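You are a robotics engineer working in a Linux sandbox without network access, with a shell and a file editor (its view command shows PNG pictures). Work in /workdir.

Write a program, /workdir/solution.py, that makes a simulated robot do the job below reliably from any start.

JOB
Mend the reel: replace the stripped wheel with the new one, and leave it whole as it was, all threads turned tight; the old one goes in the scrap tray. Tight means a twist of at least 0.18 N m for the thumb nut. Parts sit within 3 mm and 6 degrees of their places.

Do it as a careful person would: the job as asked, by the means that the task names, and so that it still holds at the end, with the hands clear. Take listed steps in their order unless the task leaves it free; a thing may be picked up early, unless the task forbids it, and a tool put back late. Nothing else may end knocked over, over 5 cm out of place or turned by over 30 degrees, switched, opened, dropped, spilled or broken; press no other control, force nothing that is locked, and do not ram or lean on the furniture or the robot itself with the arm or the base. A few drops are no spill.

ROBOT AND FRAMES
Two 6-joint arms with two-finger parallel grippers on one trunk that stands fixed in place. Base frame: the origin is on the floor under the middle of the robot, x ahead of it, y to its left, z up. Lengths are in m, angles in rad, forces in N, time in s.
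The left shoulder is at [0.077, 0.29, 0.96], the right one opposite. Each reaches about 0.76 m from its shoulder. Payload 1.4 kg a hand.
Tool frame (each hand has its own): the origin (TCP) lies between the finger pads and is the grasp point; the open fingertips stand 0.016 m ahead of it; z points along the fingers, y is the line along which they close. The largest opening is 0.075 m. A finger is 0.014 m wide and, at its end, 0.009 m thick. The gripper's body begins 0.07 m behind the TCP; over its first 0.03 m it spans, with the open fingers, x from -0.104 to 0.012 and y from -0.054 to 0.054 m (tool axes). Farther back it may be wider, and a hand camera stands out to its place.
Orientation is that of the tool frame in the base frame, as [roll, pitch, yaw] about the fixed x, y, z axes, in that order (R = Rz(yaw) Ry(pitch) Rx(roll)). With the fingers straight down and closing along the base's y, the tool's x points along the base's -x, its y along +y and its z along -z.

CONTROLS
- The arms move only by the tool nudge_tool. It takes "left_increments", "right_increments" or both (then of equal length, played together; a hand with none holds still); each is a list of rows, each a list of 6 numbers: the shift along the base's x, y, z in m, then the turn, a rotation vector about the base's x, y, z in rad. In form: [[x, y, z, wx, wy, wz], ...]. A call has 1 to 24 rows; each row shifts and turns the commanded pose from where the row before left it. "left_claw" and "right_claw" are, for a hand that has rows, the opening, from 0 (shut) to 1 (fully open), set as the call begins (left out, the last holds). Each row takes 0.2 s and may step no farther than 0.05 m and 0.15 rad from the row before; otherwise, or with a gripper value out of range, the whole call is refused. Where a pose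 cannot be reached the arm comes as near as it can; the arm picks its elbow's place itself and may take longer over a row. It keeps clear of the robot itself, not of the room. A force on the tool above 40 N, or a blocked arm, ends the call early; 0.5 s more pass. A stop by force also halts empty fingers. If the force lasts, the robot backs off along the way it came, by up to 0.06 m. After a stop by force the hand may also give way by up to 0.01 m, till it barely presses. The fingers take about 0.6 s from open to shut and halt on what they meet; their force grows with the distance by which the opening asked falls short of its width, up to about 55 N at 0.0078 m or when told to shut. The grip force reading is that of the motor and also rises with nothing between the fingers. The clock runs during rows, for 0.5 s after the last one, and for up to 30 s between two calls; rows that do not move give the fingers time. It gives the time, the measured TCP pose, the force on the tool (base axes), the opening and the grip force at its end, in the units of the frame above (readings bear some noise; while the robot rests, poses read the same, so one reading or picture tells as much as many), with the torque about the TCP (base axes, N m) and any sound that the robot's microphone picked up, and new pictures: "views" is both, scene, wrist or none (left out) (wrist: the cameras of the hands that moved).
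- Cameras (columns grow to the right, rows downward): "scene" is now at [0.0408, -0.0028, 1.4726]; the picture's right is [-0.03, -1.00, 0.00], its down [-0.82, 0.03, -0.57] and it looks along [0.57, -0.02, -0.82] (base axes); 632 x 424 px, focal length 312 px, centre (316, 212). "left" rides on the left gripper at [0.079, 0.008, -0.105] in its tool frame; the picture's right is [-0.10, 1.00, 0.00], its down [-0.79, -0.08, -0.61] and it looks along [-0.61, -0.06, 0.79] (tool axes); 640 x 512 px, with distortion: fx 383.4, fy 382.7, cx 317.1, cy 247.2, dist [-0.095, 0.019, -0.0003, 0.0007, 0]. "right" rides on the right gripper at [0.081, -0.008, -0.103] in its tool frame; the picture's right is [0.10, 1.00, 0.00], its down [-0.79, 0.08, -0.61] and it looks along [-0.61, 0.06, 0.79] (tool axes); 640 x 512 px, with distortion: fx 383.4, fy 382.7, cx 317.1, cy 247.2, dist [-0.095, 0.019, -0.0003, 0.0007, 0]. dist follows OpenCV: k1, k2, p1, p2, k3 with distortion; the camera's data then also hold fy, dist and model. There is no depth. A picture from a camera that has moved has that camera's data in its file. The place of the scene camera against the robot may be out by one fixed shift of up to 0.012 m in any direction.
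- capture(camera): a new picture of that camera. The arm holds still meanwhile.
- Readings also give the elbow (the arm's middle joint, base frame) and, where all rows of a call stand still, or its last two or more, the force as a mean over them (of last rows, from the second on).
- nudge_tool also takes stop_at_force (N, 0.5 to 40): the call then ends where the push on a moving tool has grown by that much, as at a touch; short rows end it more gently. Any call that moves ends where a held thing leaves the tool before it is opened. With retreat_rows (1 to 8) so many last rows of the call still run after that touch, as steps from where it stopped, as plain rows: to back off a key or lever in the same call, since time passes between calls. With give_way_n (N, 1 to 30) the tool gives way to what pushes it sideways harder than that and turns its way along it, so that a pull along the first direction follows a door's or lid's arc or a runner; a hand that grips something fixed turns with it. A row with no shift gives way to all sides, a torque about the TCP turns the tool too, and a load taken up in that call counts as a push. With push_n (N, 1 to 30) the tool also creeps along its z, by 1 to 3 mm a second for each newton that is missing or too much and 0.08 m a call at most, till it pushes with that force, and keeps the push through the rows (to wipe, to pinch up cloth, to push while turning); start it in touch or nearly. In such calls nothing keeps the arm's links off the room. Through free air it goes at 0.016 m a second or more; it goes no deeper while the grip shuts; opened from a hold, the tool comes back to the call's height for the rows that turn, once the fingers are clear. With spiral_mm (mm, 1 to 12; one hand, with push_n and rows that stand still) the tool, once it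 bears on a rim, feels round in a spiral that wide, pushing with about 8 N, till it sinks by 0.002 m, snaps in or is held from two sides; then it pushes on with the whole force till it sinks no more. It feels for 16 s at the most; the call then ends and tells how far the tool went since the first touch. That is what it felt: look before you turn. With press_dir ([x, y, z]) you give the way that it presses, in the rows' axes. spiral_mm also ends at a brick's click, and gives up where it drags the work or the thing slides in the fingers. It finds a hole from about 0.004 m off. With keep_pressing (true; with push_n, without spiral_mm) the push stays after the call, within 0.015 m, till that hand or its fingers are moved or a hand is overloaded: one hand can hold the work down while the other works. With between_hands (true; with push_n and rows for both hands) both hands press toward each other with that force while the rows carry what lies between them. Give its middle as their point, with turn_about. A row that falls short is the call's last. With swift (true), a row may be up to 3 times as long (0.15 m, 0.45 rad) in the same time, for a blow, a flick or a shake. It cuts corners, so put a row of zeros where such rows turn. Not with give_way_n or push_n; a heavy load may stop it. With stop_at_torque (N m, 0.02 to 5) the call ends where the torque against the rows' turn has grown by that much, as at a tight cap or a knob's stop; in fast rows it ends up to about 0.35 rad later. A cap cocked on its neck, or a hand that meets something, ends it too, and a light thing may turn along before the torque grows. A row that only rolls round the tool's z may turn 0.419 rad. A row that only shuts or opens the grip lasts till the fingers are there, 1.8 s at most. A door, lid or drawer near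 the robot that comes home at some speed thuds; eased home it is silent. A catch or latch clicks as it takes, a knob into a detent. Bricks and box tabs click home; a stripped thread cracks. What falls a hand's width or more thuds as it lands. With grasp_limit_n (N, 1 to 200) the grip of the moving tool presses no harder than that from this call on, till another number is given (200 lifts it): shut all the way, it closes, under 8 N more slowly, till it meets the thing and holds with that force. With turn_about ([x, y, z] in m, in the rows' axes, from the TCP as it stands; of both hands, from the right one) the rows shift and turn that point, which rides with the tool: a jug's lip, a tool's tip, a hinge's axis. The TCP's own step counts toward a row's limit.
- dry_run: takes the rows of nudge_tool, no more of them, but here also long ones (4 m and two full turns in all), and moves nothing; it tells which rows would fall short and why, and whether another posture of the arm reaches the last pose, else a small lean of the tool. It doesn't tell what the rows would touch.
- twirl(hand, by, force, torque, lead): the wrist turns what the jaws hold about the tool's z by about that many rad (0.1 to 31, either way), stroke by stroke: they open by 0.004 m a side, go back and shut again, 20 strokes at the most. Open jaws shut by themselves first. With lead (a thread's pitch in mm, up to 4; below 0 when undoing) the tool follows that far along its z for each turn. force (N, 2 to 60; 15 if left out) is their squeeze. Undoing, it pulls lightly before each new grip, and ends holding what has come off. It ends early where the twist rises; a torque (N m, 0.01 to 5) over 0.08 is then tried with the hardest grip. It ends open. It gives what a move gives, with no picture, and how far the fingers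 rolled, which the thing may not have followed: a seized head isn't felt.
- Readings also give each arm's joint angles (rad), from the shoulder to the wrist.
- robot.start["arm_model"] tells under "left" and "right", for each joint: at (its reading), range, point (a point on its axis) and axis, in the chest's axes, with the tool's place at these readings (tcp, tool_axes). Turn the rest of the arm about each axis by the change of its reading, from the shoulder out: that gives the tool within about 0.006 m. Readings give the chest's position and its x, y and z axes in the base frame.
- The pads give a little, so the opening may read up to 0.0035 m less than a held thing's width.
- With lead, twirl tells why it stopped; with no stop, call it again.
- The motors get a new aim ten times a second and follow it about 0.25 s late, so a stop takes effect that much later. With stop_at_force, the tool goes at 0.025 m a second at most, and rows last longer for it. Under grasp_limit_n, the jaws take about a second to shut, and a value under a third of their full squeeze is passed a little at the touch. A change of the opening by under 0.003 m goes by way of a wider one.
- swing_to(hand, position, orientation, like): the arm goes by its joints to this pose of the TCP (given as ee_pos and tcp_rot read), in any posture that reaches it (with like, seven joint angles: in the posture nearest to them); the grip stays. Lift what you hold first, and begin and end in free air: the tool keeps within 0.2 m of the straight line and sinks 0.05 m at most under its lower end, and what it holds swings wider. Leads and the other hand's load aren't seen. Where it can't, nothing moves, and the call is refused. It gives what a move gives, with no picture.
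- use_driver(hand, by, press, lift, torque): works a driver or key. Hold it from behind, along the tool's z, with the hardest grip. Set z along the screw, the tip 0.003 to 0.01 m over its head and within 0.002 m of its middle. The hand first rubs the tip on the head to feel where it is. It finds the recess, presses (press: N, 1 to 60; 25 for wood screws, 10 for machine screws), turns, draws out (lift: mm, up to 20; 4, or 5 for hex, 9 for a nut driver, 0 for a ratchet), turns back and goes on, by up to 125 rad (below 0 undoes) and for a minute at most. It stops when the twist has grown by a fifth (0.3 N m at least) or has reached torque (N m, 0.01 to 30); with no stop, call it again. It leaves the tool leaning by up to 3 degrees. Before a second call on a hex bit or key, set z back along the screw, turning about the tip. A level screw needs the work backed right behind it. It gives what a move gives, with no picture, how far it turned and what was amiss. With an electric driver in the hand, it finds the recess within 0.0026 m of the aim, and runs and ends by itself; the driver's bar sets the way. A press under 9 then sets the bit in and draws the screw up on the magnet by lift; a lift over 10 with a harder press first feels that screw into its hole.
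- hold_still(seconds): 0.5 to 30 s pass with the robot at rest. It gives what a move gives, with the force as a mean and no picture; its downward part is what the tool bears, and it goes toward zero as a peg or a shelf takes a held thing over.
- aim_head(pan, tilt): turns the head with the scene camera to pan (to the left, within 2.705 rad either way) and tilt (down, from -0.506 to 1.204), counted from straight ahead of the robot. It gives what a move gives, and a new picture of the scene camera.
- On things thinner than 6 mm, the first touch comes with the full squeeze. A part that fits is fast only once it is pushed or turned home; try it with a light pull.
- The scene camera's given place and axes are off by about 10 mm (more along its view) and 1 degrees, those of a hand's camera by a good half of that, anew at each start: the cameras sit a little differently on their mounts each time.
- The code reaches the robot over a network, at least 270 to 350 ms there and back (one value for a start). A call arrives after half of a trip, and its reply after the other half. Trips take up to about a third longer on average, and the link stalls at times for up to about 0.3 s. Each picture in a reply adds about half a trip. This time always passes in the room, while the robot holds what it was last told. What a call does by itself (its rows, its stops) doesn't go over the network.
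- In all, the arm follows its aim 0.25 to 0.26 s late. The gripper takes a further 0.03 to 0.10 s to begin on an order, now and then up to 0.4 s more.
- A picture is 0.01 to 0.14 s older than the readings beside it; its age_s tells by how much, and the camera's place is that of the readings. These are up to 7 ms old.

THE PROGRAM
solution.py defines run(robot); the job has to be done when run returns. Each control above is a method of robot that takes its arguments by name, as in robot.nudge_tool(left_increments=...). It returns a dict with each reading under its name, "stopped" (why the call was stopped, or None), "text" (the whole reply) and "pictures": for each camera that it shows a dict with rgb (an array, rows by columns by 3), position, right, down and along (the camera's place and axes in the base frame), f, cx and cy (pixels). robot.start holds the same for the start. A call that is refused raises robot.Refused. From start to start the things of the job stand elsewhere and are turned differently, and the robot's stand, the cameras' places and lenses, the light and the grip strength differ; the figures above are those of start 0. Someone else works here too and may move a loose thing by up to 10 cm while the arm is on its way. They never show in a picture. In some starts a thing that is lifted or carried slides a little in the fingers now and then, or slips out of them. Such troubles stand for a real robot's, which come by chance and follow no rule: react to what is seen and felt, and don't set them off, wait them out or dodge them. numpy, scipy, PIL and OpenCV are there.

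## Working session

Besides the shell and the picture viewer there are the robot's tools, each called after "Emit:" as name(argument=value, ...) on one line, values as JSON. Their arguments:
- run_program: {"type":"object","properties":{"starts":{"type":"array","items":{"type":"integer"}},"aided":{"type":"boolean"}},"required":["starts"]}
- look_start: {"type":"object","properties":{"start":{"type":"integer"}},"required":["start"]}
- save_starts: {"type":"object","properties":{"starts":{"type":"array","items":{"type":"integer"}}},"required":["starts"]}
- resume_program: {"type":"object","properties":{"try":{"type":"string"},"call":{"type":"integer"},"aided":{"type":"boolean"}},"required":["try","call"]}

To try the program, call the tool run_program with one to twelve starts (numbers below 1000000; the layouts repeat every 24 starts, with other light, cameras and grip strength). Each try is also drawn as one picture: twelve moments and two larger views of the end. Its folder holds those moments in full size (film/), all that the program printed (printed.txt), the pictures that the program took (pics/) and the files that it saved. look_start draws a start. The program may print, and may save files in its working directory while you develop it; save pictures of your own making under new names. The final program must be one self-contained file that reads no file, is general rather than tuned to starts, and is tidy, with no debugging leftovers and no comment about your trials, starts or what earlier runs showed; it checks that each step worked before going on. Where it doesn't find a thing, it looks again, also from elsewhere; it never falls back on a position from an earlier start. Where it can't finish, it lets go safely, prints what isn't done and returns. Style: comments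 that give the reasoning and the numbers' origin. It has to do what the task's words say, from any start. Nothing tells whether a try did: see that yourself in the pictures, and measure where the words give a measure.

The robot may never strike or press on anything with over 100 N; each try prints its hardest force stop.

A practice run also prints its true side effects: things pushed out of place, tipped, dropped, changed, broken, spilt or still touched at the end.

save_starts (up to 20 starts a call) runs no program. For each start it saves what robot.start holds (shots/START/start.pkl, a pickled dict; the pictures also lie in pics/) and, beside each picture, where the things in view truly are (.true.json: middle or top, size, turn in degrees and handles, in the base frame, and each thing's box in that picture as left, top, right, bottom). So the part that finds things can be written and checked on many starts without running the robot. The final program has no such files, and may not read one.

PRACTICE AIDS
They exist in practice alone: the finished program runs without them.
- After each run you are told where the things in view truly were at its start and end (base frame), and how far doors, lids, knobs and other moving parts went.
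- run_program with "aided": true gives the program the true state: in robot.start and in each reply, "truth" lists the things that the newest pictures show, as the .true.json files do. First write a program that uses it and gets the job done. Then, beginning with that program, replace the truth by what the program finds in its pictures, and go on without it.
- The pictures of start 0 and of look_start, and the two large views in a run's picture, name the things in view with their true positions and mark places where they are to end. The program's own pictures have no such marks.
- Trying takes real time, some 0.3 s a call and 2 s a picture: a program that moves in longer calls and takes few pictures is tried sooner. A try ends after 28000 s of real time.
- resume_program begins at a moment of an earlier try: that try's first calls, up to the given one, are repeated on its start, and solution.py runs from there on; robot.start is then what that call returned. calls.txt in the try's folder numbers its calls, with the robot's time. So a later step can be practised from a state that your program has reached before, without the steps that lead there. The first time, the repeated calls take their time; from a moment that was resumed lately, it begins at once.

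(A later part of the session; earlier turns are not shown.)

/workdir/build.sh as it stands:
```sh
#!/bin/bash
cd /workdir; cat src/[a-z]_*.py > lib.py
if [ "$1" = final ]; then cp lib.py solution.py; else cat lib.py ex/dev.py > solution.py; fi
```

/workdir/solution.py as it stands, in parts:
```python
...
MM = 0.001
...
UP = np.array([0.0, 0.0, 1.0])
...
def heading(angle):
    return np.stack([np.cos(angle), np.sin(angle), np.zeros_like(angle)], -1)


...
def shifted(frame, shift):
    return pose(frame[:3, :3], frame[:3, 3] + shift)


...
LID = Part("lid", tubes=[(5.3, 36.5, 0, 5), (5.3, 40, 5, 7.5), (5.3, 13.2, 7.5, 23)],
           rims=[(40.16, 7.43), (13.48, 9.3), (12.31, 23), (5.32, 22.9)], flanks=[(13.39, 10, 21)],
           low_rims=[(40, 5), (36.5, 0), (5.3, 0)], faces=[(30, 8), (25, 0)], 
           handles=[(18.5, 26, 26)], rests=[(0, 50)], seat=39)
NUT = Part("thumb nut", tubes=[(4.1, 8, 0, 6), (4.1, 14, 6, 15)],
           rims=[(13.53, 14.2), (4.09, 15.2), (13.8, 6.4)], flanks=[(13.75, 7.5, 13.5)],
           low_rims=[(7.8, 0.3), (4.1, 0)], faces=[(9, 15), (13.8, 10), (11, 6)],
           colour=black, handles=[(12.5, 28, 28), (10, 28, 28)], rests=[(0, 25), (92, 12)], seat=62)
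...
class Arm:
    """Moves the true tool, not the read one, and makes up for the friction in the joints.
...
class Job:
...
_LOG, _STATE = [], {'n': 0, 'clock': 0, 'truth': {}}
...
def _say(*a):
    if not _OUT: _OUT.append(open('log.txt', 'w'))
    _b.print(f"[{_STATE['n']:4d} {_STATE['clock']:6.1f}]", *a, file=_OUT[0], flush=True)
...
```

```bash
cd /workdir; cat src/a_geom.py src/b_vision.py src/e_bench.py
```

```text
from functools import partial
from itertools import islice, product

import cv2
import numpy as np
from scipy import ndimage
from scipy.linalg import block_diag
from scipy.spatial.transform import Rotation

MM = 0.001
DEG = np.pi / 180
UP = np.array([0.0, 0.0, 1.0])
FINGERS_DOWN = np.diag([-1.0, 1.0, -1.0])


# ------------------------------------------------------------------------------ geometry

def turn(vector):
    return cv2.Rodrigues(np.asarray(vector, float))[0]


def turn_of(matrix):
    return Rotation.from_matrix(matrix).as_rotvec()


def pose(rotation=np.eye(3), place=(0, 0, 0)):
    result = np.eye(4)
    result[:3, :3], result[:3, 3] = rotation, place
    return result


def inverse(frame):
    return pose(frame[:3, :3].T, -frame[:3, :3].T @ frame[:3, 3])


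def carry(frame, points):
    return np.asarray(points, float) @ frame[:3, :3].T + frame[:3, 3]


def gap(goal, now):
    """Shift and turn (six numbers, outer axes) that lead from one pose to another."""
    return np.r_[goal[:3, 3] - now[:3, 3], turn_of(goal[:3, :3] @ now[:3, :3].T)]


def moved(frame, step):
    return pose(turn(step[3:]) @ frame[:3, :3], frame[:3, 3] + step[:3])


def unit(vectors):
    vectors = np.asarray(vectors, float)
    return vectors / np.maximum(np.linalg.norm(vectors, axis=-1, keepdims=True), 1e-12)


def squared_up(matrix):
    return Rotation.from_matrix(matrix).as_matrix()


def wrapped(angle):
    return (angle + np.pi) % (2 * np.pi) - np.pi


def heading(angle):
    return np.stack([np.cos(angle), np.sin(angle), np.zeros_like(angle)], -1)


def bearing(vector):
    return np.arctan2(vector[1], vector[0])


def upright(place, yaw=0.0):
    return pose(turn(yaw * UP), place)


def shifted(frame, shift):
    return pose(frame[:3, :3], frame[:3, 3] + shift)


def swung(frame, rotation, pivot):
    """The frame, turned by a rotation vector about a point."""
    matrix = turn(rotation)
    return pose(matrix, pivot - matrix @ pivot) @ frame


def tilt_of(frame):
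    return np.arccos(frame[2, 2].clip(-1, 1))


def yaw_of(frame):
    return bearing(frame[:3, 0])


def levelled(frame):
    """The frame, stood upright by the shortest turn."""
    return pose(turn(unit(np.cross(frame[:3, 2], UP)) * tilt_of(frame)) @ frame[:3, :3], frame[:3, 3])


def spread(shifts, turns, axes=np.eye(3)):
    """Covariance of a pose, from one sigma along and about each of the axes."""
    both = np.kron(np.eye(2), axes)
    return both @ np.diag(np.r_[np.ones(3) * shifts, np.ones(3) * turns] ** 2) @ both.T


def circle(count):
    return heading(2 * np.pi * (np.arange(count) + 0.5) / count)


def cylinder(radius, low, high):
    return np.r_[radius * circle(24) + low * UP, radius * circle(24) + high * UP]


def box(xs, ys, zs):
    return np.array([[x, y, z] for x in xs for y in ys for z in zs], float)


def lattice(*halves_and_steps):
    axes = [step * np.arange(-round(half / step), round(half / step) + 1) for half, step in halves_and_steps]
    return np.stack(np.meshgrid(*axes, indexing="ij"), -1).reshape(-1, len(axes))


class Chain:
    """Kinematics of one arm, from the robot's own arm model."""

    def __init__(self, start, side):
        model = start["arm_model"][side]
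        self.used = [i for i, (low, high) in enumerate(model["range"]) if high > low]
        self.zero = np.array(model["at"])[self.used]
        self.low, self.high = np.array(model["range"])[self.used].T
        self.points = np.array(model["point"])[self.used] + start["chest position"]
        self.axes = unit(np.array(model["axis"])[self.used])
        self.tool = pose(squared_up(np.array(model["tool_axes"]).T),
                         np.add(model["tcp"], start["chest position"]))

    def forward(self, joints):
        """Tool pose, and the place and direction of every joint's axis."""
        frame, points, axes = np.eye(4), [], []
        for axis, point, angle in zip(self.axes, self.points, joints - self.zero):
            points.append(carry(frame, point))
            axes.append(frame[:3, :3] @ axis)
            rotation = turn(axis * angle)
            frame = frame @ pose(rotation, point - rotation @ point)
        return frame @ self.tool, np.array(points), np.array(axes)

    def tool_at(self, joints):
        return self.forward(joints)[0]

    def jacobian(self, joints):
        tool, points, axes = self.forward(joints)
        return tool, np.hstack([np.cross(axes, tool[:3, 3] - points), axes]).T

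    def solve(self, goal, joints):
        """Joint angles for a pose, range ignored; None where the arm is too short."""
        joints = np.array(joints, float)
        for _ in range(50):
            tool, jacobian = self.jacobian(joints)
            error = gap(goal, tool)
            if np.abs(error).max() < 1e-6:
                return joints
            step = np.linalg.solve(jacobian.T @ jacobian + 1e-6 * np.eye(6), jacobian.T @ error)
            joints += step * min(1.0, 0.3 / np.abs(step).max())
        return None

    def facing(self, joints, goal):
        """The same joints, with the last one rolled so that the tool faces much as it does at goal."""
        tool, _, axes = self.forward(joints)
        return joints + np.eye(6)[5] * (gap(goal, tool)[3:] @ axes[5])

    def slack(self, joints):
        """Angle left to the nearest end of any joint's range."""
        return -1.0 if joints is None else np.minimum(joints - self.low, self.high - joints).min()


# ------------------------------------------------------------------------------ pictures

class View:
    """A picture with its lens and the camera's pose (x right, y down, z along the view)."""

    def __init__(self, picture, frame=None):
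        self.rgb = np.asarray(picture["rgb"])[..., :3].astype(np.float32)
        self.tones = 16 * np.sqrt(self.rgb)  # spreads the darks, where the nut and fingers are
        self.height, self.width = self.rgb.shape[:2]
        self.lens = np.array([[picture["f"], 0, picture["cx"]],
                              [0, picture.get("fy", picture["f"]), picture["cy"]], [0, 0, 1.0]])
        self.distortion = np.array(picture.get("dist", np.zeros(5)), float)
        axes = np.array([picture["right"], picture["down"], picture["along"]]).T
        self.frame = pose(squared_up(axes), picture["position"]) if frame is None else frame
        self.hidden = np.zeros((self.height, self.width), np.uint8)

    @property
    def eye(self):
        return self.frame[:3, 3]

    def project(self, points):
        local = (np.asarray(points, float) - self.eye) @ self.frame[:3, :3]
        depth = np.maximum(local[..., 2], 1e-3)
        x, y = local[..., 0] / depth, local[..., 1] / depth
        k1, k2, p1, p2, k3 = self.distortion
        r2 = np.minimum(x * x + y * y, 2.0)  # the polynomial holds only near the picture
        bend = 1 + r2 * (k1 + r2 * (k2 + r2 * k3))
        u = x * bend + 2 * p1 * x * y + p2 * (r2 + 2 * x * x)
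        v = y * bend + 2 * p2 * x * y + p1 * (r2 + 2 * y * y)
        return np.stack([u * self.lens[0, 0] + self.lens[0, 2],
                         v * self.lens[1, 1] + self.lens[1, 2]], -1)

    def on_level(self, pixel, level):
        """The point at a height that a pixel shows."""
        ray = self.frame[:3, :3] @ np.append(cv2.undistortPoints(np.array([[pixel]], float), self.lens, self.distortion), 1)
        return self.eye + ray * (level - self.eye[2]) / min(ray[2], -0.1)

    def at(self, image, pixels):
        u, v = np.moveaxis(np.round(pixels.clip(0, [self.width - 1, self.height - 1])).astype(int), -1, 0)
        return image[v, u]

    def shows(self, pixels, border=3):
        inside = ((pixels >= border) & (pixels < np.array([self.width, self.height]) - border)).all(-1)
        return inside & (self.at(self.hidden, pixels) == 0)

    def mask_of(self, points, grow=0):
        """The pixels that the convex body with these corners covers."""
        mask = np.zeros_like(self.hidden)
        hull = cv2.convexHull(np.round(self.project(points).clip(-4000, 4000)).astype(np.int32))
        cv2.fillConvexPoly(mask, hull, 1)
        if grow:
            cv2.polylines(mask, [hull], True, 1, 2 * grow)
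        return mask

    def share_of(self, colour, points):
        """The share of the points in sight that have a colour, and how many are in sight."""
        pixels = self.project(points)
        seen = self.shows(pixels)
        return (self.at(colour(self.rgb), pixels) & seen).sum() / max(seen.sum(), 1), seen.sum()


# The colours are ratios of channels, which hold through changes of exposure and a mild cast.

def channels(rgb):
    return np.moveaxis(rgb + 1, -1, 0)


def teal(rgb):
    red, green, blue = channels(rgb)
    return (green > 1.12 * red) & (blue > 1.12 * red) & (blue < 1.4 * green) & (green > 30)


def warm(rgb):
    red, green, blue = channels(rgb)
    return (red > 1.15 * green) & (red > 1.4 * blue) & (red > 60)


def orange(rgb):
    red, green, blue = channels(rgb)
    return warm(rgb) & (green - blue > 0.13 * (red - blue))


def scarlet(rgb):
    return warm(rgb) & ~orange(rgb)


def azure(rgb):
    red, green, blue = channels(rgb)
    return (blue > 1.4 * green) & (blue > 1.6 * red) | (blue > 235) & (blue > 1.3 * red)


def brown(rgb):
    red, green, blue = channels(rgb)
    return (red > 1.05 * green) & (red > 1.2 * blue) & (red < 1.7 * green) & (red < 225)


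def pale(rgb):
    return (rgb.min(-1) > 115) & (rgb.min(-1) > 0.75 * rgb.max(-1))


def black(rgb):
    return (rgb.max(-1) < 125) & (rgb[..., 0] > 0.82 * rgb[..., 1]) & (rgb[..., 0] < 1.5 * rgb[..., 1] + 8)


# ------------------------------------------------------------------------------ fitting outlines

class Edge:
    """Points along an edge of a model, in the model's own frame.

    along is the edge's direction. In a grey image, across points to the edge's darker side; in a
    colour image any change of colour counts. least is the weakest step, in levels per pixel, that
    passes for the edge, and scatter is how far in pixels a point may lie off by chance.
    """

    def __init__(self, points, along, across, image, least=3.0, scatter=0.4):
        self.points, self.along, self.across = points, along, across
        self.image, self.least, self.scatter = image, least, scatter

    def only(self, keep):
        return Edge(self.points[keep], self.along[keep], self.across[keep], self.image, self.least,
                    self.scatter)

    def in_picture(self, view, frame):
        pixels = view.project(carry(frame, self.points))
        tangent = view.project(carry(frame, self.points + 1e-4 * self.along)) - pixels
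        side = view.project(carry(frame, self.points + 1e-4 * self.across)) - pixels
        normals = unit(tangent[:, ::-1] * [-1, 1])
        return pixels, normals * np.where((normals * side).sum(1) < 0, -1, 1)[:, None]

    def strength(self, step):
        return step if self.image.ndim == 2 else np.sqrt((step ** 2).mean(-1))

    def search(self, view, frame, reach):
        """The strongest step across each point within reach pixels, to a fraction of a pixel."""
        pixels, normals = self.in_picture(view, frame)
        offsets = np.arange(-reach - 1, reach + 1.01, 0.25)
        places = (pixels[:, None] + offsets[:, None] * normals[:, None]).clip(-9, 4000).astype(np.float32)
        profile = cv2.remap(self.image, places, None, cv2.INTER_LINEAR, borderMode=cv2.BORDER_REPLICATE)
        step = self.strength(ndimage.gaussian_filter1d(profile[:, :-4] - profile[:, 4:], 1.5, axis=1))
        rows, best = np.arange(len(step)), step[:, 1:-1].argmax(1) + 1
        before, peak, after = (step[rows, best + k] for k in (-1, 0, 1))
        bow = np.minimum(before - 2 * peak + after, -1e-9)
        offset = offsets[best + 2] + 0.25 * (0.5 * (before - after) / bow).clip(-1, 1)
        found = pixels + offset[:, None] * normals
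        visible = view.shows(pixels)
        good = visible & view.shows(found) & (peak > self.least) & (peak >= np.maximum(before, after))
        return found, normals, visible, good


def line_edge(start, end, across, count, image, **options):
    start, end = np.asarray(start, float), np.asarray(end, float)
    share = 0.08 + 0.84 * (np.arange(count)[:, None] + 0.5) / count  # corners are rounded
    return Edge(start + share * (end - start), np.tile(unit(end - start), (count, 1)),
                np.tile(across, (count, 1)), image, **options)


def round_edge(radius, centre, count, image, darker_outside=True, **options):
    radial = circle(count)
    return Edge(radius * radial + centre, np.cross(UP, radial), radial if darker_outside else -radial,
                image, **options)


def joined(edges):
    first = edges[0]
    return Edge(*(np.concatenate([getattr(edge, name) for edge in edges])
                  for name in ("points", "along", "across")), first.image, first.least, first.scatter)


class Fit:
    """Pose of a model whose edges lie on the picture's edges.

    edges_at(frame) gives the edges that can be seen with the model at that pose. The pose may leave
    the guess as covariance allows, turning about pivot. The search narrows through reaches, and
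    points that disagree with the rest lose their weight. Blur makes a thing look larger or smaller
    than it is, by about the share swell; that must not be taken for its distance.
    """

    def __init__(self, view, edges_at, guess, covariance, reaches, start=None, pivot=None, swell=1e-4):
        pivot = guess[:3, 3] if pivot is None else pivot
        prior = np.linalg.inv(block_diag(covariance, swell ** 2))

        def frame_of(y):
            return shifted(swung(guess, y[3:6], pivot), y[:3])

        offset = np.eye(4) if start is None else start @ inverse(guess)
        x = np.r_[carry(offset, pivot) - pivot, turn_of(offset[:3, :3]), 0.0]
        self.frame, self.covariance, self.count, self.share, self.strain = guess, covariance, 0, 0.0, 0.0
        self.found, self.agrees = np.zeros((0, 2)), np.zeros(0, bool)
        for reach in reaches:
            edges = [edge for edge in edges_at(frame_of(x)) if len(edge.points)]
            if not edges:
                return
            searches = [edge.search(view, frame_of(x), reach) for edge in edges]
            found, normals, visible, good = (np.concatenate(column) for column in zip(*searches))
            points = np.concatenate([edge.points for edge in edges])
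            scatter = np.concatenate([np.full(len(edge.points), edge.scatter) for edge in edges])

            def misfit(y):
                swollen = points + y[6] * (points - points.mean(0))
                return ((view.project(carry(frame_of(y), swollen)) - found) * normals).sum(1)

            slopes = np.stack([(misfit(x + 1e-6 * axis) - misfit(x)) / 1e-6 for axis in np.eye(7)], 1)
            for ease in (1.0, 0.6, 0.3, 0.2, 0.2):
                error = misfit(x)
                weights = good / (1 + (error / np.maximum(ease * reach, scatter)) ** 2) ** 2
                # Neighbours on an edge err together: about four points tell as much as one.
                weights /= 4 * scatter ** 2
                stiffness = slopes.T @ (slopes * weights[:, None]) + prior
                x = x - np.linalg.solve(stiffness, slopes.T @ (weights * error) + prior @ x)
        agrees = good & (np.abs(misfit(x)) < 2.5 * scatter)
        self.frame, self.covariance = frame_of(x), np.linalg.inv(stiffness)[:6, :6]
        self.count, self.share = int(agrees.sum()), agrees.sum() / max(visible.sum(), 1)
        self.strain = np.sqrt(x @ prior @ x)
        self.found, self.agrees = found[good], agrees[good]


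def best_of(view, edges_at, frames, shifts, cap=6.0, blur=1.5):
    """That one of frames, moved by that one of shifts, at which the model's edges show best."""
    slopes, best = {}, (-np.inf, frames[0])
    for frame in frames:
        score = np.zeros(len(shifts))
        for edge in edges_at(frame):
            if id(edge.image) not in slopes:
                smooth = cv2.GaussianBlur(edge.image, (0, 0), blur)
                slopes[id(edge.image)] = np.stack([cv2.Sobel(smooth, cv2.CV_32F, *order) / -8
                                                   for order in ((1, 0), (0, 1))], -1)
            normals = edge.in_picture(view, frame)[1].astype(np.float32)
            pixels = view.project(carry(frame, edge.points)[None] + shifts[:, None])
            step = np.einsum("sp...k,pk->sp...", view.at(slopes[id(edge.image)], pixels), normals)
            score += (edge.strength(step).clip(-cap, cap) * view.shows(pixels)).sum(1)
        if score.max() > best[0]:
            best = score.max(), shifted(frame, shifts[score.argmax()])
    return best[1]


# ------------------------------------------------------------------------------ the bench from above

CELL = 3 * MM
MAP_X, MAP_Y = np.arange(0.1, 1.0, CELL), np.arange(-0.7, 0.7, CELL)
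LOOSE_HEIGHT = 30 * MM  # no loose thing of the job is taller than the tray


def largest(mask):
    _, labels, sizes, _ = cv2.connectedComponentsWithStats(mask.astype(np.uint8))
    return labels == 1 + sizes[1:, cv2.CC_STAT_AREA].argmax() if len(sizes) > 1 else mask


def filled_hull(mask):
    hull = np.zeros(mask.shape, np.uint8)
    if mask.any():
        cv2.fillConvexPoly(hull, cv2.convexHull(cv2.findNonZero(mask.astype(np.uint8))), 1)
    return hull > 0


def depth_in(mask):
    return cv2.distanceTransform(mask.astype(np.uint8), cv2.DIST_L2, 5) * CELL


def mean_over_ring(mask, inner, outer):
    offsets = np.arange(-int(outer / CELL), int(outer / CELL) + 1) * CELL
    radii = np.hypot(*np.meshgrid(offsets, offsets))
    ring = ((radii >= inner) & (radii <= outer)).astype(np.float32)
    return cv2.filter2D(mask.astype(np.float32), -1, ring / ring.sum(), borderType=cv2.BORDER_CONSTANT)


class Survey:
    """The head camera's picture, laid out on the bench's plane at the height level."""

    def __init__(self, picture, level, hands=()):
        self.view, self.level = View(picture), level
        self.places = np.stack(np.meshgrid(MAP_X, MAP_Y, [level], indexing="ij"), -1)[:, :, 0]
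        self.pixels = self.view.project(self.places)
        self.rgb = cv2.remap(self.view.rgb, self.pixels.astype(np.float32), None, cv2.INTER_LINEAR)
        mat = ndimage.binary_opening(teal(self.rgb), iterations=2)
        self.bench = filled_hull(largest(mat))
        self.free = ndimage.binary_closing(mat) & self.bench
        # The leaflet is the largest pale thing on the bench, and its drawings look like the parts.
        paper = largest(ndimage.binary_closing(pale(self.rgb), iterations=2) & (depth_in(self.bench) > 10 * MM))
        paper &= paper.sum() * CELL ** 2 > 0.015
        foot = self.view.eye * [1, 1, 0]
        paper[self.cells(foot + 1.5 * (self.places[paper] - foot))] = True  # it goes on past the bench
        self.leaflet = filled_hull(paper)
        for points in hands:  # a black fingertip seen against the bench would pass for the nut
            self.bench &= ~self.shadow(points, 8)
        self.heights = None

    def spot(self, colour, radius, height, avoid=()):
        """The middle of the likeliest patch of a colour, about radius wide and lying at height."""
        patch = colour(self.rgb) & self.bench
        for place, reach in avoid:
            patch &= np.linalg.norm((self.places - place)[..., :2], axis=-1) > reach
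        filled = mean_over_ring(patch, 0, 0.85 * radius)
        apart = mean_over_ring(self.free, 1.4 * radius + 10 * MM, 1.4 * radius + 22 * MM)
        alone = 1 - mean_over_ring(patch, 1.4 * radius + 10 * MM, 1.4 * radius + 22 * MM)
        score = (filled > 0.3) * filled * alone * (0.3 + apart) * np.where(self.leaflet, 0.3, 1)
        if score.max() < 0.08:
            return None
        peak = self.places[np.unravel_index(score.argmax(), score.shape)]
        middle = self.places[patch & (np.linalg.norm(self.places - peak, axis=-1) < 1.5 * radius)].mean(0)
        # What is raised is seen against a place farther from the camera.
        return middle + (self.view.eye - middle) * [1, 1, 0] * height / (self.view.eye[2] - self.level)

    def find_part(self, part, avoid=()):
        return self.spot(part.colour, part.radius, 0.3 * part.top, avoid)

    def find_slab(self, slab, give=0.5 * MM):
        middle = self.spot(slab.colour, 65 * MM, slab.top / 2)
        if middle is None:
            return None
        guess = upright(middle)
        fit = slab.find(self.view, guess, spread([12 * MM, 12 * MM, give], [1e-3, 1e-3, 1.0]),
                        yaws=np.arange(-45, 45, 6) * DEG, step=3 * MM, reaches=(4, 3, 2))
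        return fit.frame if fit.share > 0.6 else None

    def find_jig(self):
        """The plate's pose. Its size in the picture tells the bench's height, the lug's dark blocks its yaw."""
        square = self.find_slab(PLATE, give=30 * MM)
        if square is None:
            return None
        middle = [PLATE.xs.mean(), 0, 0]
        turns = [square @ upright(middle, yaw) @ upright(np.negative(middle)) for yaw in np.arange(4) * np.pi / 2]
        guess = min(turns, key=lambda frame: self.view.at(self.view.rgb, self.view.project(carry(frame, BLOCKS)))[:, 0].mean())
        red = np.ascontiguousarray(self.view.rgb[..., 0])
        rim = uncovered(PLATE.rim(red), guess, self.view, [(CASE, guess)])
        fit = Fit(self.view, lambda frame: [rim], guess, spread([10 * MM, 10 * MM, 20 * MM], [1e-4, 1e-4, 0.1]), (3, 2, 2))
        return levelled(fit.frame) if fit.share > 0.6 else None

    def shadow(self, points, grow=1):
        """The cells that a body with these corners hides."""
        return self.view.at(self.view.mask_of(points, grow), self.pixels) > 0

    def build_heights(self, jig, without=(), parts=(CASE, LID, NUT), tray=None):
        """How tall things may be over each cell, with parts on the jig, but without some bodies (corners)."""
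        heights = np.where(self.bench & ~self.free, LOOSE_HEIGHT, 0.0)
        known = [] if tray is None else [carry(tray, TRAY.hull)]
        for points in [*without, *known, carry(jig, PLATE.hull), carry(jig, CASE.hull)]:
            heights[self.shadow(points)] = 0
        heights = ndimage.grey_opening(heights, 3)  # drops the fringes that are left
        local = carry(inverse(jig), self.places)[..., :2]
        radii = np.linalg.norm(local, axis=-1)
        for cells, top in ([((local > body.min(0)[:2]) & (local < body.max(0)[:2])).all(-1), body[:, 2].max()]
                           for body in (PLATE.hull, LUG)):
            heights[cells] = top
        for inner, outer, top in [(CASE.radius, PEG_REACH, PEG_TOP)] + [
                (inner, outer, part.seat + high) for part in parts for inner, outer, _, high in part.tubes]:
            heights = np.maximum(heights, top * ((radii > inner - CELL) & (radii < outer + CELL)))
        if tray is not None:
            out = np.abs(carry(inverse(tray), self.places)[..., :2]).max(-1)
            heights = np.select([out < TRAY_INSIDE - CELL, out < TRAY.xs[1] + CELL], [TRAY_FLOOR, TRAY.top], heights)
        # The leaflet leans back from its foot; a slope of 2 is steeper than it stands.
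        self.heights = np.maximum(heights, ndimage.maximum_filter(2 * depth_in(self.leaflet), 5))

    def cells(self, points):
        index = np.round((points[..., :2] - [MAP_X[0], MAP_Y[0]]) / CELL).astype(int)
        return tuple(np.moveaxis(index.clip(0, np.array(self.free.shape) - 1), -1, 0))

    def headroom(self, points):
        """How far the lowest of the points is above what stands on the bench there."""
        return (points[:, 2] - self.level - self.heights[self.cells(points)]).min()

    def tops_round(self, place):
        """Points on the bench and on top of what stands on it, as far from a place as the hand extends."""
        near = np.linalg.norm((self.places - place)[..., :2], axis=-1) < 0.2
        return self.places[near] + self.heights[near][:, None] * UP

    def occupy(self, place, radius):
        self.free &= np.linalg.norm((self.places - place)[..., :2], axis=-1) > radius

    def free_places(self, radius, near):
        """Places with room for a part and the fingers round it, the handiest first."""
        room = depth_in(self.free)[::4, ::4]
        places = self.places[::4, ::4]
        cost = np.linalg.norm(places - near, axis=-1) - 1.5 * np.minimum(room, radius + 45 * MM)
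        roomy = room > radius + 24 * MM
        return places[roomy][cost[roomy].argsort()]
```

```bash
cd /workdir; cat > ex/bias.py <<'EOF'


# ======================= experiment: the first try at setting a wheel or the lid on the post is aimed badly
_BIAS = dict(on=False, rng=None)
_sop = Job.set_on_post
def _bsop(self, yaw):
    _BIAS['on'] = self.hold.part is not NUT
    return _sop(self, yaw)
Job.set_on_post = _bsop
_low = Arm.lower
def _blow(self, goal, *a, **k):
    if _BIAS['on']:
        _BIAS['on'] = False; j = _STATE['job']; part = j.hold.part
        if _BIAS['rng'] is None: _BIAS['rng'] = np.random.default_rng(int(abs(self.robot.start['left_ee_pos'][0] * 1e4 + self.robot.start['right_ee_pos'][1] * 1e6)))
        rng = _BIAS['rng']; way = heading(np.float64(rng.uniform(0, 2 * np.pi)))
        if rng.random() < 0.7:
            _say('BIAS drag', part.name, way)
            _low(self, shifted(goal, (70 * MM - 5 * MM * (part is LID) - part.seat) * UP), 8 * MM, beyond=0)
            goal = shifted(goal, 4 * MM * way)
        else:
            _say('BIAS top', part.name, way); goal = shifted(goal, 2.2 * MM * way)
    return _low(self, goal, *a, **k)
Arm.lower = _blow
EOF
sh build.sh; cat ex/bias.py >> solution.py; python -c "import solution"
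```

```text
(no output)
```

Emit:
run_program(starts=[1010,1040,1041,1042,1043,1044,1045,1046,1047,1048,1049,1050], aided=true)

```text
start 1010: the program ran to its end; ended at 956 s after 390 calls; force stops 0; side effects: none; picture: runs/029_start1010/film.png
truly, at the start (base frame, m): reel case middle [0.501, 0.03, 0.785], turned -90.0 degrees; new wheel middle [0.611, -0.06, 0.752], turned -140.0 degrees; reel lid middle [0.49, 0.03, 0.79], turned -90.0 degrees; thumb nut middle [0.49, 0.03, 0.809], turned -90.0 degrees; scrap tray top [0.6, 0.22, 0.744], turned -90.0 degrees; scrap tray middle [0.6, 0.22, 0.755], turned -90.0 degrees
truly, at the end (base frame, m): reel case middle [0.501, 0.031, 0.785], turned -92.0 degrees; reel lid middle [0.49, 0.031, 0.79], turned -92.0 degrees; thumb nut middle [0.49, 0.031, 0.809], turned -84.0 degrees; stripped wheel middle [0.583, 0.223, 0.756], turned -65.0 degrees; scrap tray top [0.6, 0.22, 0.744], turned -90.0 degrees
[390] The reel is mended.

start 1040: the program ran to its end; ended at 1198 s after 452 calls; force stops 0; side effects: none; picture: runs/029_start1040/film.png
truly, at the start (base frame, m): reel case middle [0.401, -0.17, 0.785], turned -90.0 degrees; new wheel middle [0.318, -0.293, 0.752], turned 53.0 degrees; reel lid middle [0.39, -0.17, 0.79], turned -90.0 degrees; thumb nut middle [0.39, -0.17, 0.809], turned -90.0 degrees; scrap tray top [0.5, 0.02, 0.744], turned -90.0 degrees; leaflet middle [0.612, -0.28, 0.873], turned -88.0 degrees; scrap tray middle [0.5, 0.02, 0.755], turned -90.0 degrees
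truly, at the end (base frame, m): reel case middle [0.401, -0.169, 0.785], turned -92.0 degrees; reel lid middle [0.39, -0.168, 0.79], turned -89.0 degrees; thumb nut middle [0.39, -0.169, 0.809], turned -84.0 degrees; stripped wheel middle [0.496, 0.01, 0.756], turned -74.0 degrees; scrap tray top [0.5, 0.02, 0.744], turned -90.0 degrees; leaflet middle [0.612, -0.28, 0.873], turned -88.0 degrees
[249] The lid is held up 32 mm above its seat; lining it up again.
[274] Trouble: no hand can bring the thumb nut to its place.
[295] Trouble: the fingers closed to 22 mm, not on the thumb nut.
[452] The reel is mended.

start 1041: the program ran to its end; ended at 961 s after 394 calls; force stops 0; side effects: none; picture: runs/029_start1041/film.png
truly, at the start (base frame, m): reel case middle [0.501, -0.07, 0.785], turned -90.0 degrees; new wheel middle [0.395, -0.055, 0.752], turned 39.0 degrees; reel lid middle [0.49, -0.07, 0.79], turned -90.0 degrees; thumb nut middle [0.49, -0.07, 0.809], turned -90.0 degrees; scrap tray top [0.6, 0.12, 0.744], turned -90.0 degrees; scrap tray middle [0.6, 0.12, 0.755], turned -90.0 degrees
truly, at the end (base frame, m): reel case middle [0.501, -0.069, 0.785], turned -92.0 degrees; reel lid middle [0.49, -0.068, 0.79], turned -92.0 degrees; thumb nut middle [0.49, -0.069, 0.809], turned -78.0 degrees; stripped wheel middle [0.603, 0.119, 0.756], turned -67.0 degrees; scrap tray top [0.6, 0.12, 0.744], turned -90.0 degrees
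[394] The reel is mended.

start 1042: the program ran to its end; ended at 966 s after 402 calls; force stops 0; side effects: none; picture: runs/029_start1042/film.png
truly, at the start (base frame, m): reel case middle [0.501, -0.12, 0.785], turned -90.0 degrees; new wheel middle [0.407, -0.253, 0.752], turned 147.0 degrees; reel lid middle [0.49, -0.12, 0.79], turned -90.0 degrees; thumb nut middle [0.49, -0.12, 0.809], turned -90.0 degrees; scrap tray top [0.6, 0.07, 0.744], turned -90.0 degrees; scrap tray middle [0.6, 0.07, 0.755], turned -90.0 degrees
truly, at the end (base frame, m): reel case middle [0.501, -0.119, 0.785], turned -91.0 degrees; new wheel middle [0.49, -0.119, 0.77], turned 170.0 degrees; reel lid middle [0.49, -0.119, 0.79], turned -90.0 degrees; thumb nut middle [0.49, -0.119, 0.809], turned -81.0 degrees; stripped wheel middle [0.582, 0.059, 0.756], turned -76.0 degrees; scrap tray top [0.6, 0.07, 0.744], turned -90.0 degrees
[402] The reel is mended.

start 1043: the program ran to its end; ended at 959 s after 400 calls; force stops 0; side effects: none; picture: runs/029_start1043/film.png
truly, at the start (base frame, m): reel case middle [0.446, -0.05, 0.785], turned -135.0 degrees; new wheel middle [0.526, -0.145, 0.752], turned -78.0 degrees; reel lid middle [0.438, -0.042, 0.79], turned -135.0 degrees; thumb nut middle [0.438, -0.042, 0.809], turned -135.0 degrees; scrap tray top [0.651, 0.014, 0.744], turned -135.0 degrees; leaflet middle [0.671, -0.237, 0.873], turned -133.0 degrees; scrap tray middle [0.651, 0.014, 0.755], turned -135.0 degrees
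truly, at the end (base frame, m): reel case middle [0.447, -0.049, 0.785], turned -137.0 degrees; reel lid middle [0.439, -0.041, 0.79], turned -134.0 degrees; thumb nut middle [0.439, -0.041, 0.809], turned -128.0 degrees; stripped wheel middle [0.632, 0.024, 0.756], turned -117.0 degrees; scrap tray top [0.651, 0.014, 0.744], turned -135.0 degrees
[400] The reel is mended.

start 1044: the program ran to its end; ended at 1019 s after 455 calls; force stops 0; side effects: none; picture: runs/029_start1044/film.png
truly, at the start (base frame, m): reel case middle [0.501, -0.07, 0.785], turned -90.0 degrees; new wheel middle [0.401, -0.07, 0.752], turned 117.0 degrees; reel lid middle [0.49, -0.07, 0.79], turned -90.0 degrees; thumb nut middle [0.49, -0.07, 0.809], turned -90.0 degrees; scrap tray top [0.6, 0.12, 0.744], turned -90.0 degrees; scrap tray middle [0.6, 0.12, 0.755], turned -90.0 degrees; leaflet middle [0.75, -0.224, 0.873], turned -101.0 degrees
truly, at the end (base frame, m): reel case middle [0.501, -0.069, 0.785], turned -91.0 degrees; new wheel middle [0.49, -0.069, 0.77], turned 109.0 degrees; reel lid middle [0.49, -0.069, 0.79], turned -83.0 degrees; thumb nut middle [0.49, -0.069, 0.809], turned -85.0 degrees; stripped wheel middle [0.584, 0.108, 0.756], turned -73.0 degrees; scrap tray top [0.6, 0.12, 0.744], turned -90.0 degrees
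[299] The thumb nut is held up 5 mm above its seat; lining it up again.
[337] The thumb nut is held up 6 mm above its seat; lining it up again.
[455] The reel is mended.

start 1045: the program ran to its end; ended at 920 s after 372 calls; force stops 0; side effects: none; picture: runs/029_start1045/film.png
truly, at the start (base frame, m): reel case middle [0.401, -0.17, 0.785], turned -90.0 degrees; new wheel middle [0.48, -0.322, 0.752], turned 114.0 degrees; reel lid middle [0.39, -0.17, 0.79], turned -90.0 degrees; thumb nut middle [0.39, -0.17, 0.809], turned -90.0 degrees; scrap tray top [0.5, 0.02, 0.744], turned -90.0 degrees; scrap tray middle [0.5, 0.02, 0.755], turned -90.0 degrees
truly, at the end (base frame, m): reel case middle [0.401, -0.169, 0.785], turned -92.0 degrees; new wheel middle [0.389, -0.168, 0.77], turned 132.0 degrees; reel lid middle [0.389, -0.168, 0.79], turned -90.0 degrees; thumb nut middle [0.39, -0.169, 0.809], turned -85.0 degrees; stripped wheel middle [0.5, 0.02, 0.756], turned -76.0 degrees; scrap tray top [0.5, 0.02, 0.744], turned -90.0 degrees
[372] The reel is mended.

start 1046: the program ran to its end; ended at 998 s after 407 calls; force stops 0; side effects: none; picture: runs/029_start1046/film.png
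truly, at the start (base frame, m): reel case middle [0.501, -0.07, 0.785], turned -90.0 degrees; new wheel middle [0.526, -0.205, 0.752], turned 30.0 degrees; reel lid middle [0.49, -0.07, 0.79], turned -90.0 degrees; thumb nut middle [0.49, -0.07, 0.809], turned -90.0 degrees; scrap tray top [0.6, 0.12, 0.744], turned -90.0 degrees; scrap tray middle [0.6, 0.12, 0.755], turned -90.0 degrees
truly, at the end (base frame, m): reel case middle [0.501, -0.069, 0.785], turned -92.0 degrees; new wheel middle [0.49, -0.069, 0.77], turned 51.0 degrees; reel lid middle [0.489, -0.069, 0.79], turned -88.0 degrees; thumb nut middle [0.49, -0.069, 0.809], turned -79.0 degrees; stripped wheel middle [0.587, 0.108, 0.756], turned -79.0 degrees; scrap tray top [0.6, 0.12, 0.744], turned -90.0 degrees
[271] The thumb nut is held up 5 mm above its seat; lining it up again.
[296] The thumb nut is held up 5 mm above its seat; lining it up again.
[407] The reel is mended.

start 1047: the program ran to its end; ended at 900 s after 365 calls; force stops 0; side effects: none; picture: runs/029_start1047/film.png
truly, at the start (base frame, m): reel case middle [0.401, -0.17, 0.785], turned -90.0 degrees; new wheel middle [0.418, -0.375, 0.752], turned -134.0 degrees; reel lid middle [0.39, -0.17, 0.79], turned -90.0 degrees; thumb nut middle [0.39, -0.17, 0.809], turned -90.0 degrees; scrap tray top [0.5, 0.02, 0.744], turned -90.0 degrees; scrap tray middle [0.5, 0.02, 0.755], turned -90.0 degrees; leaflet middle [0.625, -0.333, 0.873], turned -92.0 degrees
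truly, at the end (base frame, m): reel case middle [0.401, -0.169, 0.785], turned -92.0 degrees; new wheel middle [0.39, -0.169, 0.77], turned -96.0 degrees; reel lid middle [0.39, -0.169, 0.79], turned -88.0 degrees; thumb nut middle [0.39, -0.169, 0.809], turned -84.0 degrees; stripped wheel middle [0.486, 0.009, 0.756], turned -72.0 degrees; scrap tray top [0.5, 0.02, 0.744], turned -90.0 degrees; leaflet middle [0.625, -0.333, 0.873], turned -92.0 degrees
[365] The reel is mended.

start 1048: the program ran to its end; ended at 1000 s after 402 calls; force stops 0; side effects: none; picture: runs/029_start1048/film.png
truly, at the start (base frame, m): reel case middle [0.451, -0.17, 0.785], turned -90.0 degrees; new wheel middle [0.488, -0.346, 0.752], turned 115.0 degrees; reel lid middle [0.44, -0.17, 0.79], turned -90.0 degrees; thumb nut middle [0.44, -0.17, 0.809], turned -90.0 degrees; scrap tray top [0.55, 0.02, 0.744], turned -90.0 degrees; scrap tray middle [0.55, 0.02, 0.755], turned -90.0 degrees; leaflet middle [0.74, -0.199, 0.873], turned -89.0 degrees
truly, at the end (base frame, m): reel case middle [0.451, -0.169, 0.785], turned -92.0 degrees; new wheel middle [0.44, -0.168, 0.77], turned 151.0 degrees; reel lid middle [0.44, -0.168, 0.79], turned -87.0 degrees; thumb nut middle [0.44, -0.169, 0.809], turned -81.0 degrees; stripped wheel middle [0.537, 0.01, 0.756], turned -75.0 degrees; scrap tray top [0.55, 0.02, 0.744], turned -90.0 degrees
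[176] Trouble: the new wheel is not where it was.
[402] The reel is mended.

start 1049: the program ran to its end; ended at 954 s after 400 calls; force stops 0; side effects: none; picture: runs/029_start1049/film.png
truly, at the start (base frame, m): reel case middle [0.501, -0.12, 0.785], turned -90.0 degrees; new wheel middle [0.613, -0.096, 0.752], turned -6.0 degrees; reel lid middle [0.49, -0.12, 0.79], turned -90.0 degrees; thumb nut middle [0.49, -0.12, 0.809], turned -90.0 degrees; scrap tray top [0.6, 0.07, 0.744], turned -90.0 degrees; scrap tray middle [0.6, 0.07, 0.755], turned -90.0 degrees
truly, at the end (base frame, m): reel case middle [0.501, -0.119, 0.785], turned -92.0 degrees; new wheel middle [0.49, -0.119, 0.77], turned -39.0 degrees; reel lid middle [0.49, -0.119, 0.79], turned -87.0 degrees; thumb nut middle [0.49, -0.119, 0.809], turned -84.0 degrees; stripped wheel middle [0.585, 0.06, 0.756], turned -73.0 degrees; scrap tray top [0.6, 0.07, 0.744], turned -90.0 degrees
[271] The thumb nut is held up 4 mm above its seat; lining it up again.
[400] The reel is mended.

start 1050: the program ran to its end; ended at 1081 s after 448 calls; force stops 0; side effects: none; picture: runs/029_start1050/film.png
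truly, at the start (base frame, m): reel case middle [0.501, 0.03, 0.785], turned -90.0 degrees; new wheel middle [0.576, -0.165, 0.752], turned 174.0 degrees; reel lid middle [0.49, 0.03, 0.79], turned -90.0 degrees; thumb nut middle [0.49, 0.03, 0.809], turned -90.0 degrees; scrap tray top [0.6, 0.22, 0.744], turned -90.0 degrees; scrap tray middle [0.6, 0.22, 0.755], turned -90.0 degrees
truly, at the end (base frame, m): reel case middle [0.502, 0.03, 0.785], turned -91.0 degrees; reel lid middle [0.491, 0.031, 0.79], turned -90.0 degrees; thumb nut middle [0.491, 0.031, 0.809], turned -127.0 degrees; stripped wheel middle [0.586, 0.222, 0.756], turned -63.0 degrees; scrap tray top [0.6, 0.22, 0.744], turned -90.0 degrees
[288] The thumb nut is held up 6 mm above its seat; lining it up again.
[308] The thumb nut is held up 5 mm above its seat; lining it up again.
[448] The reel is mended.
```

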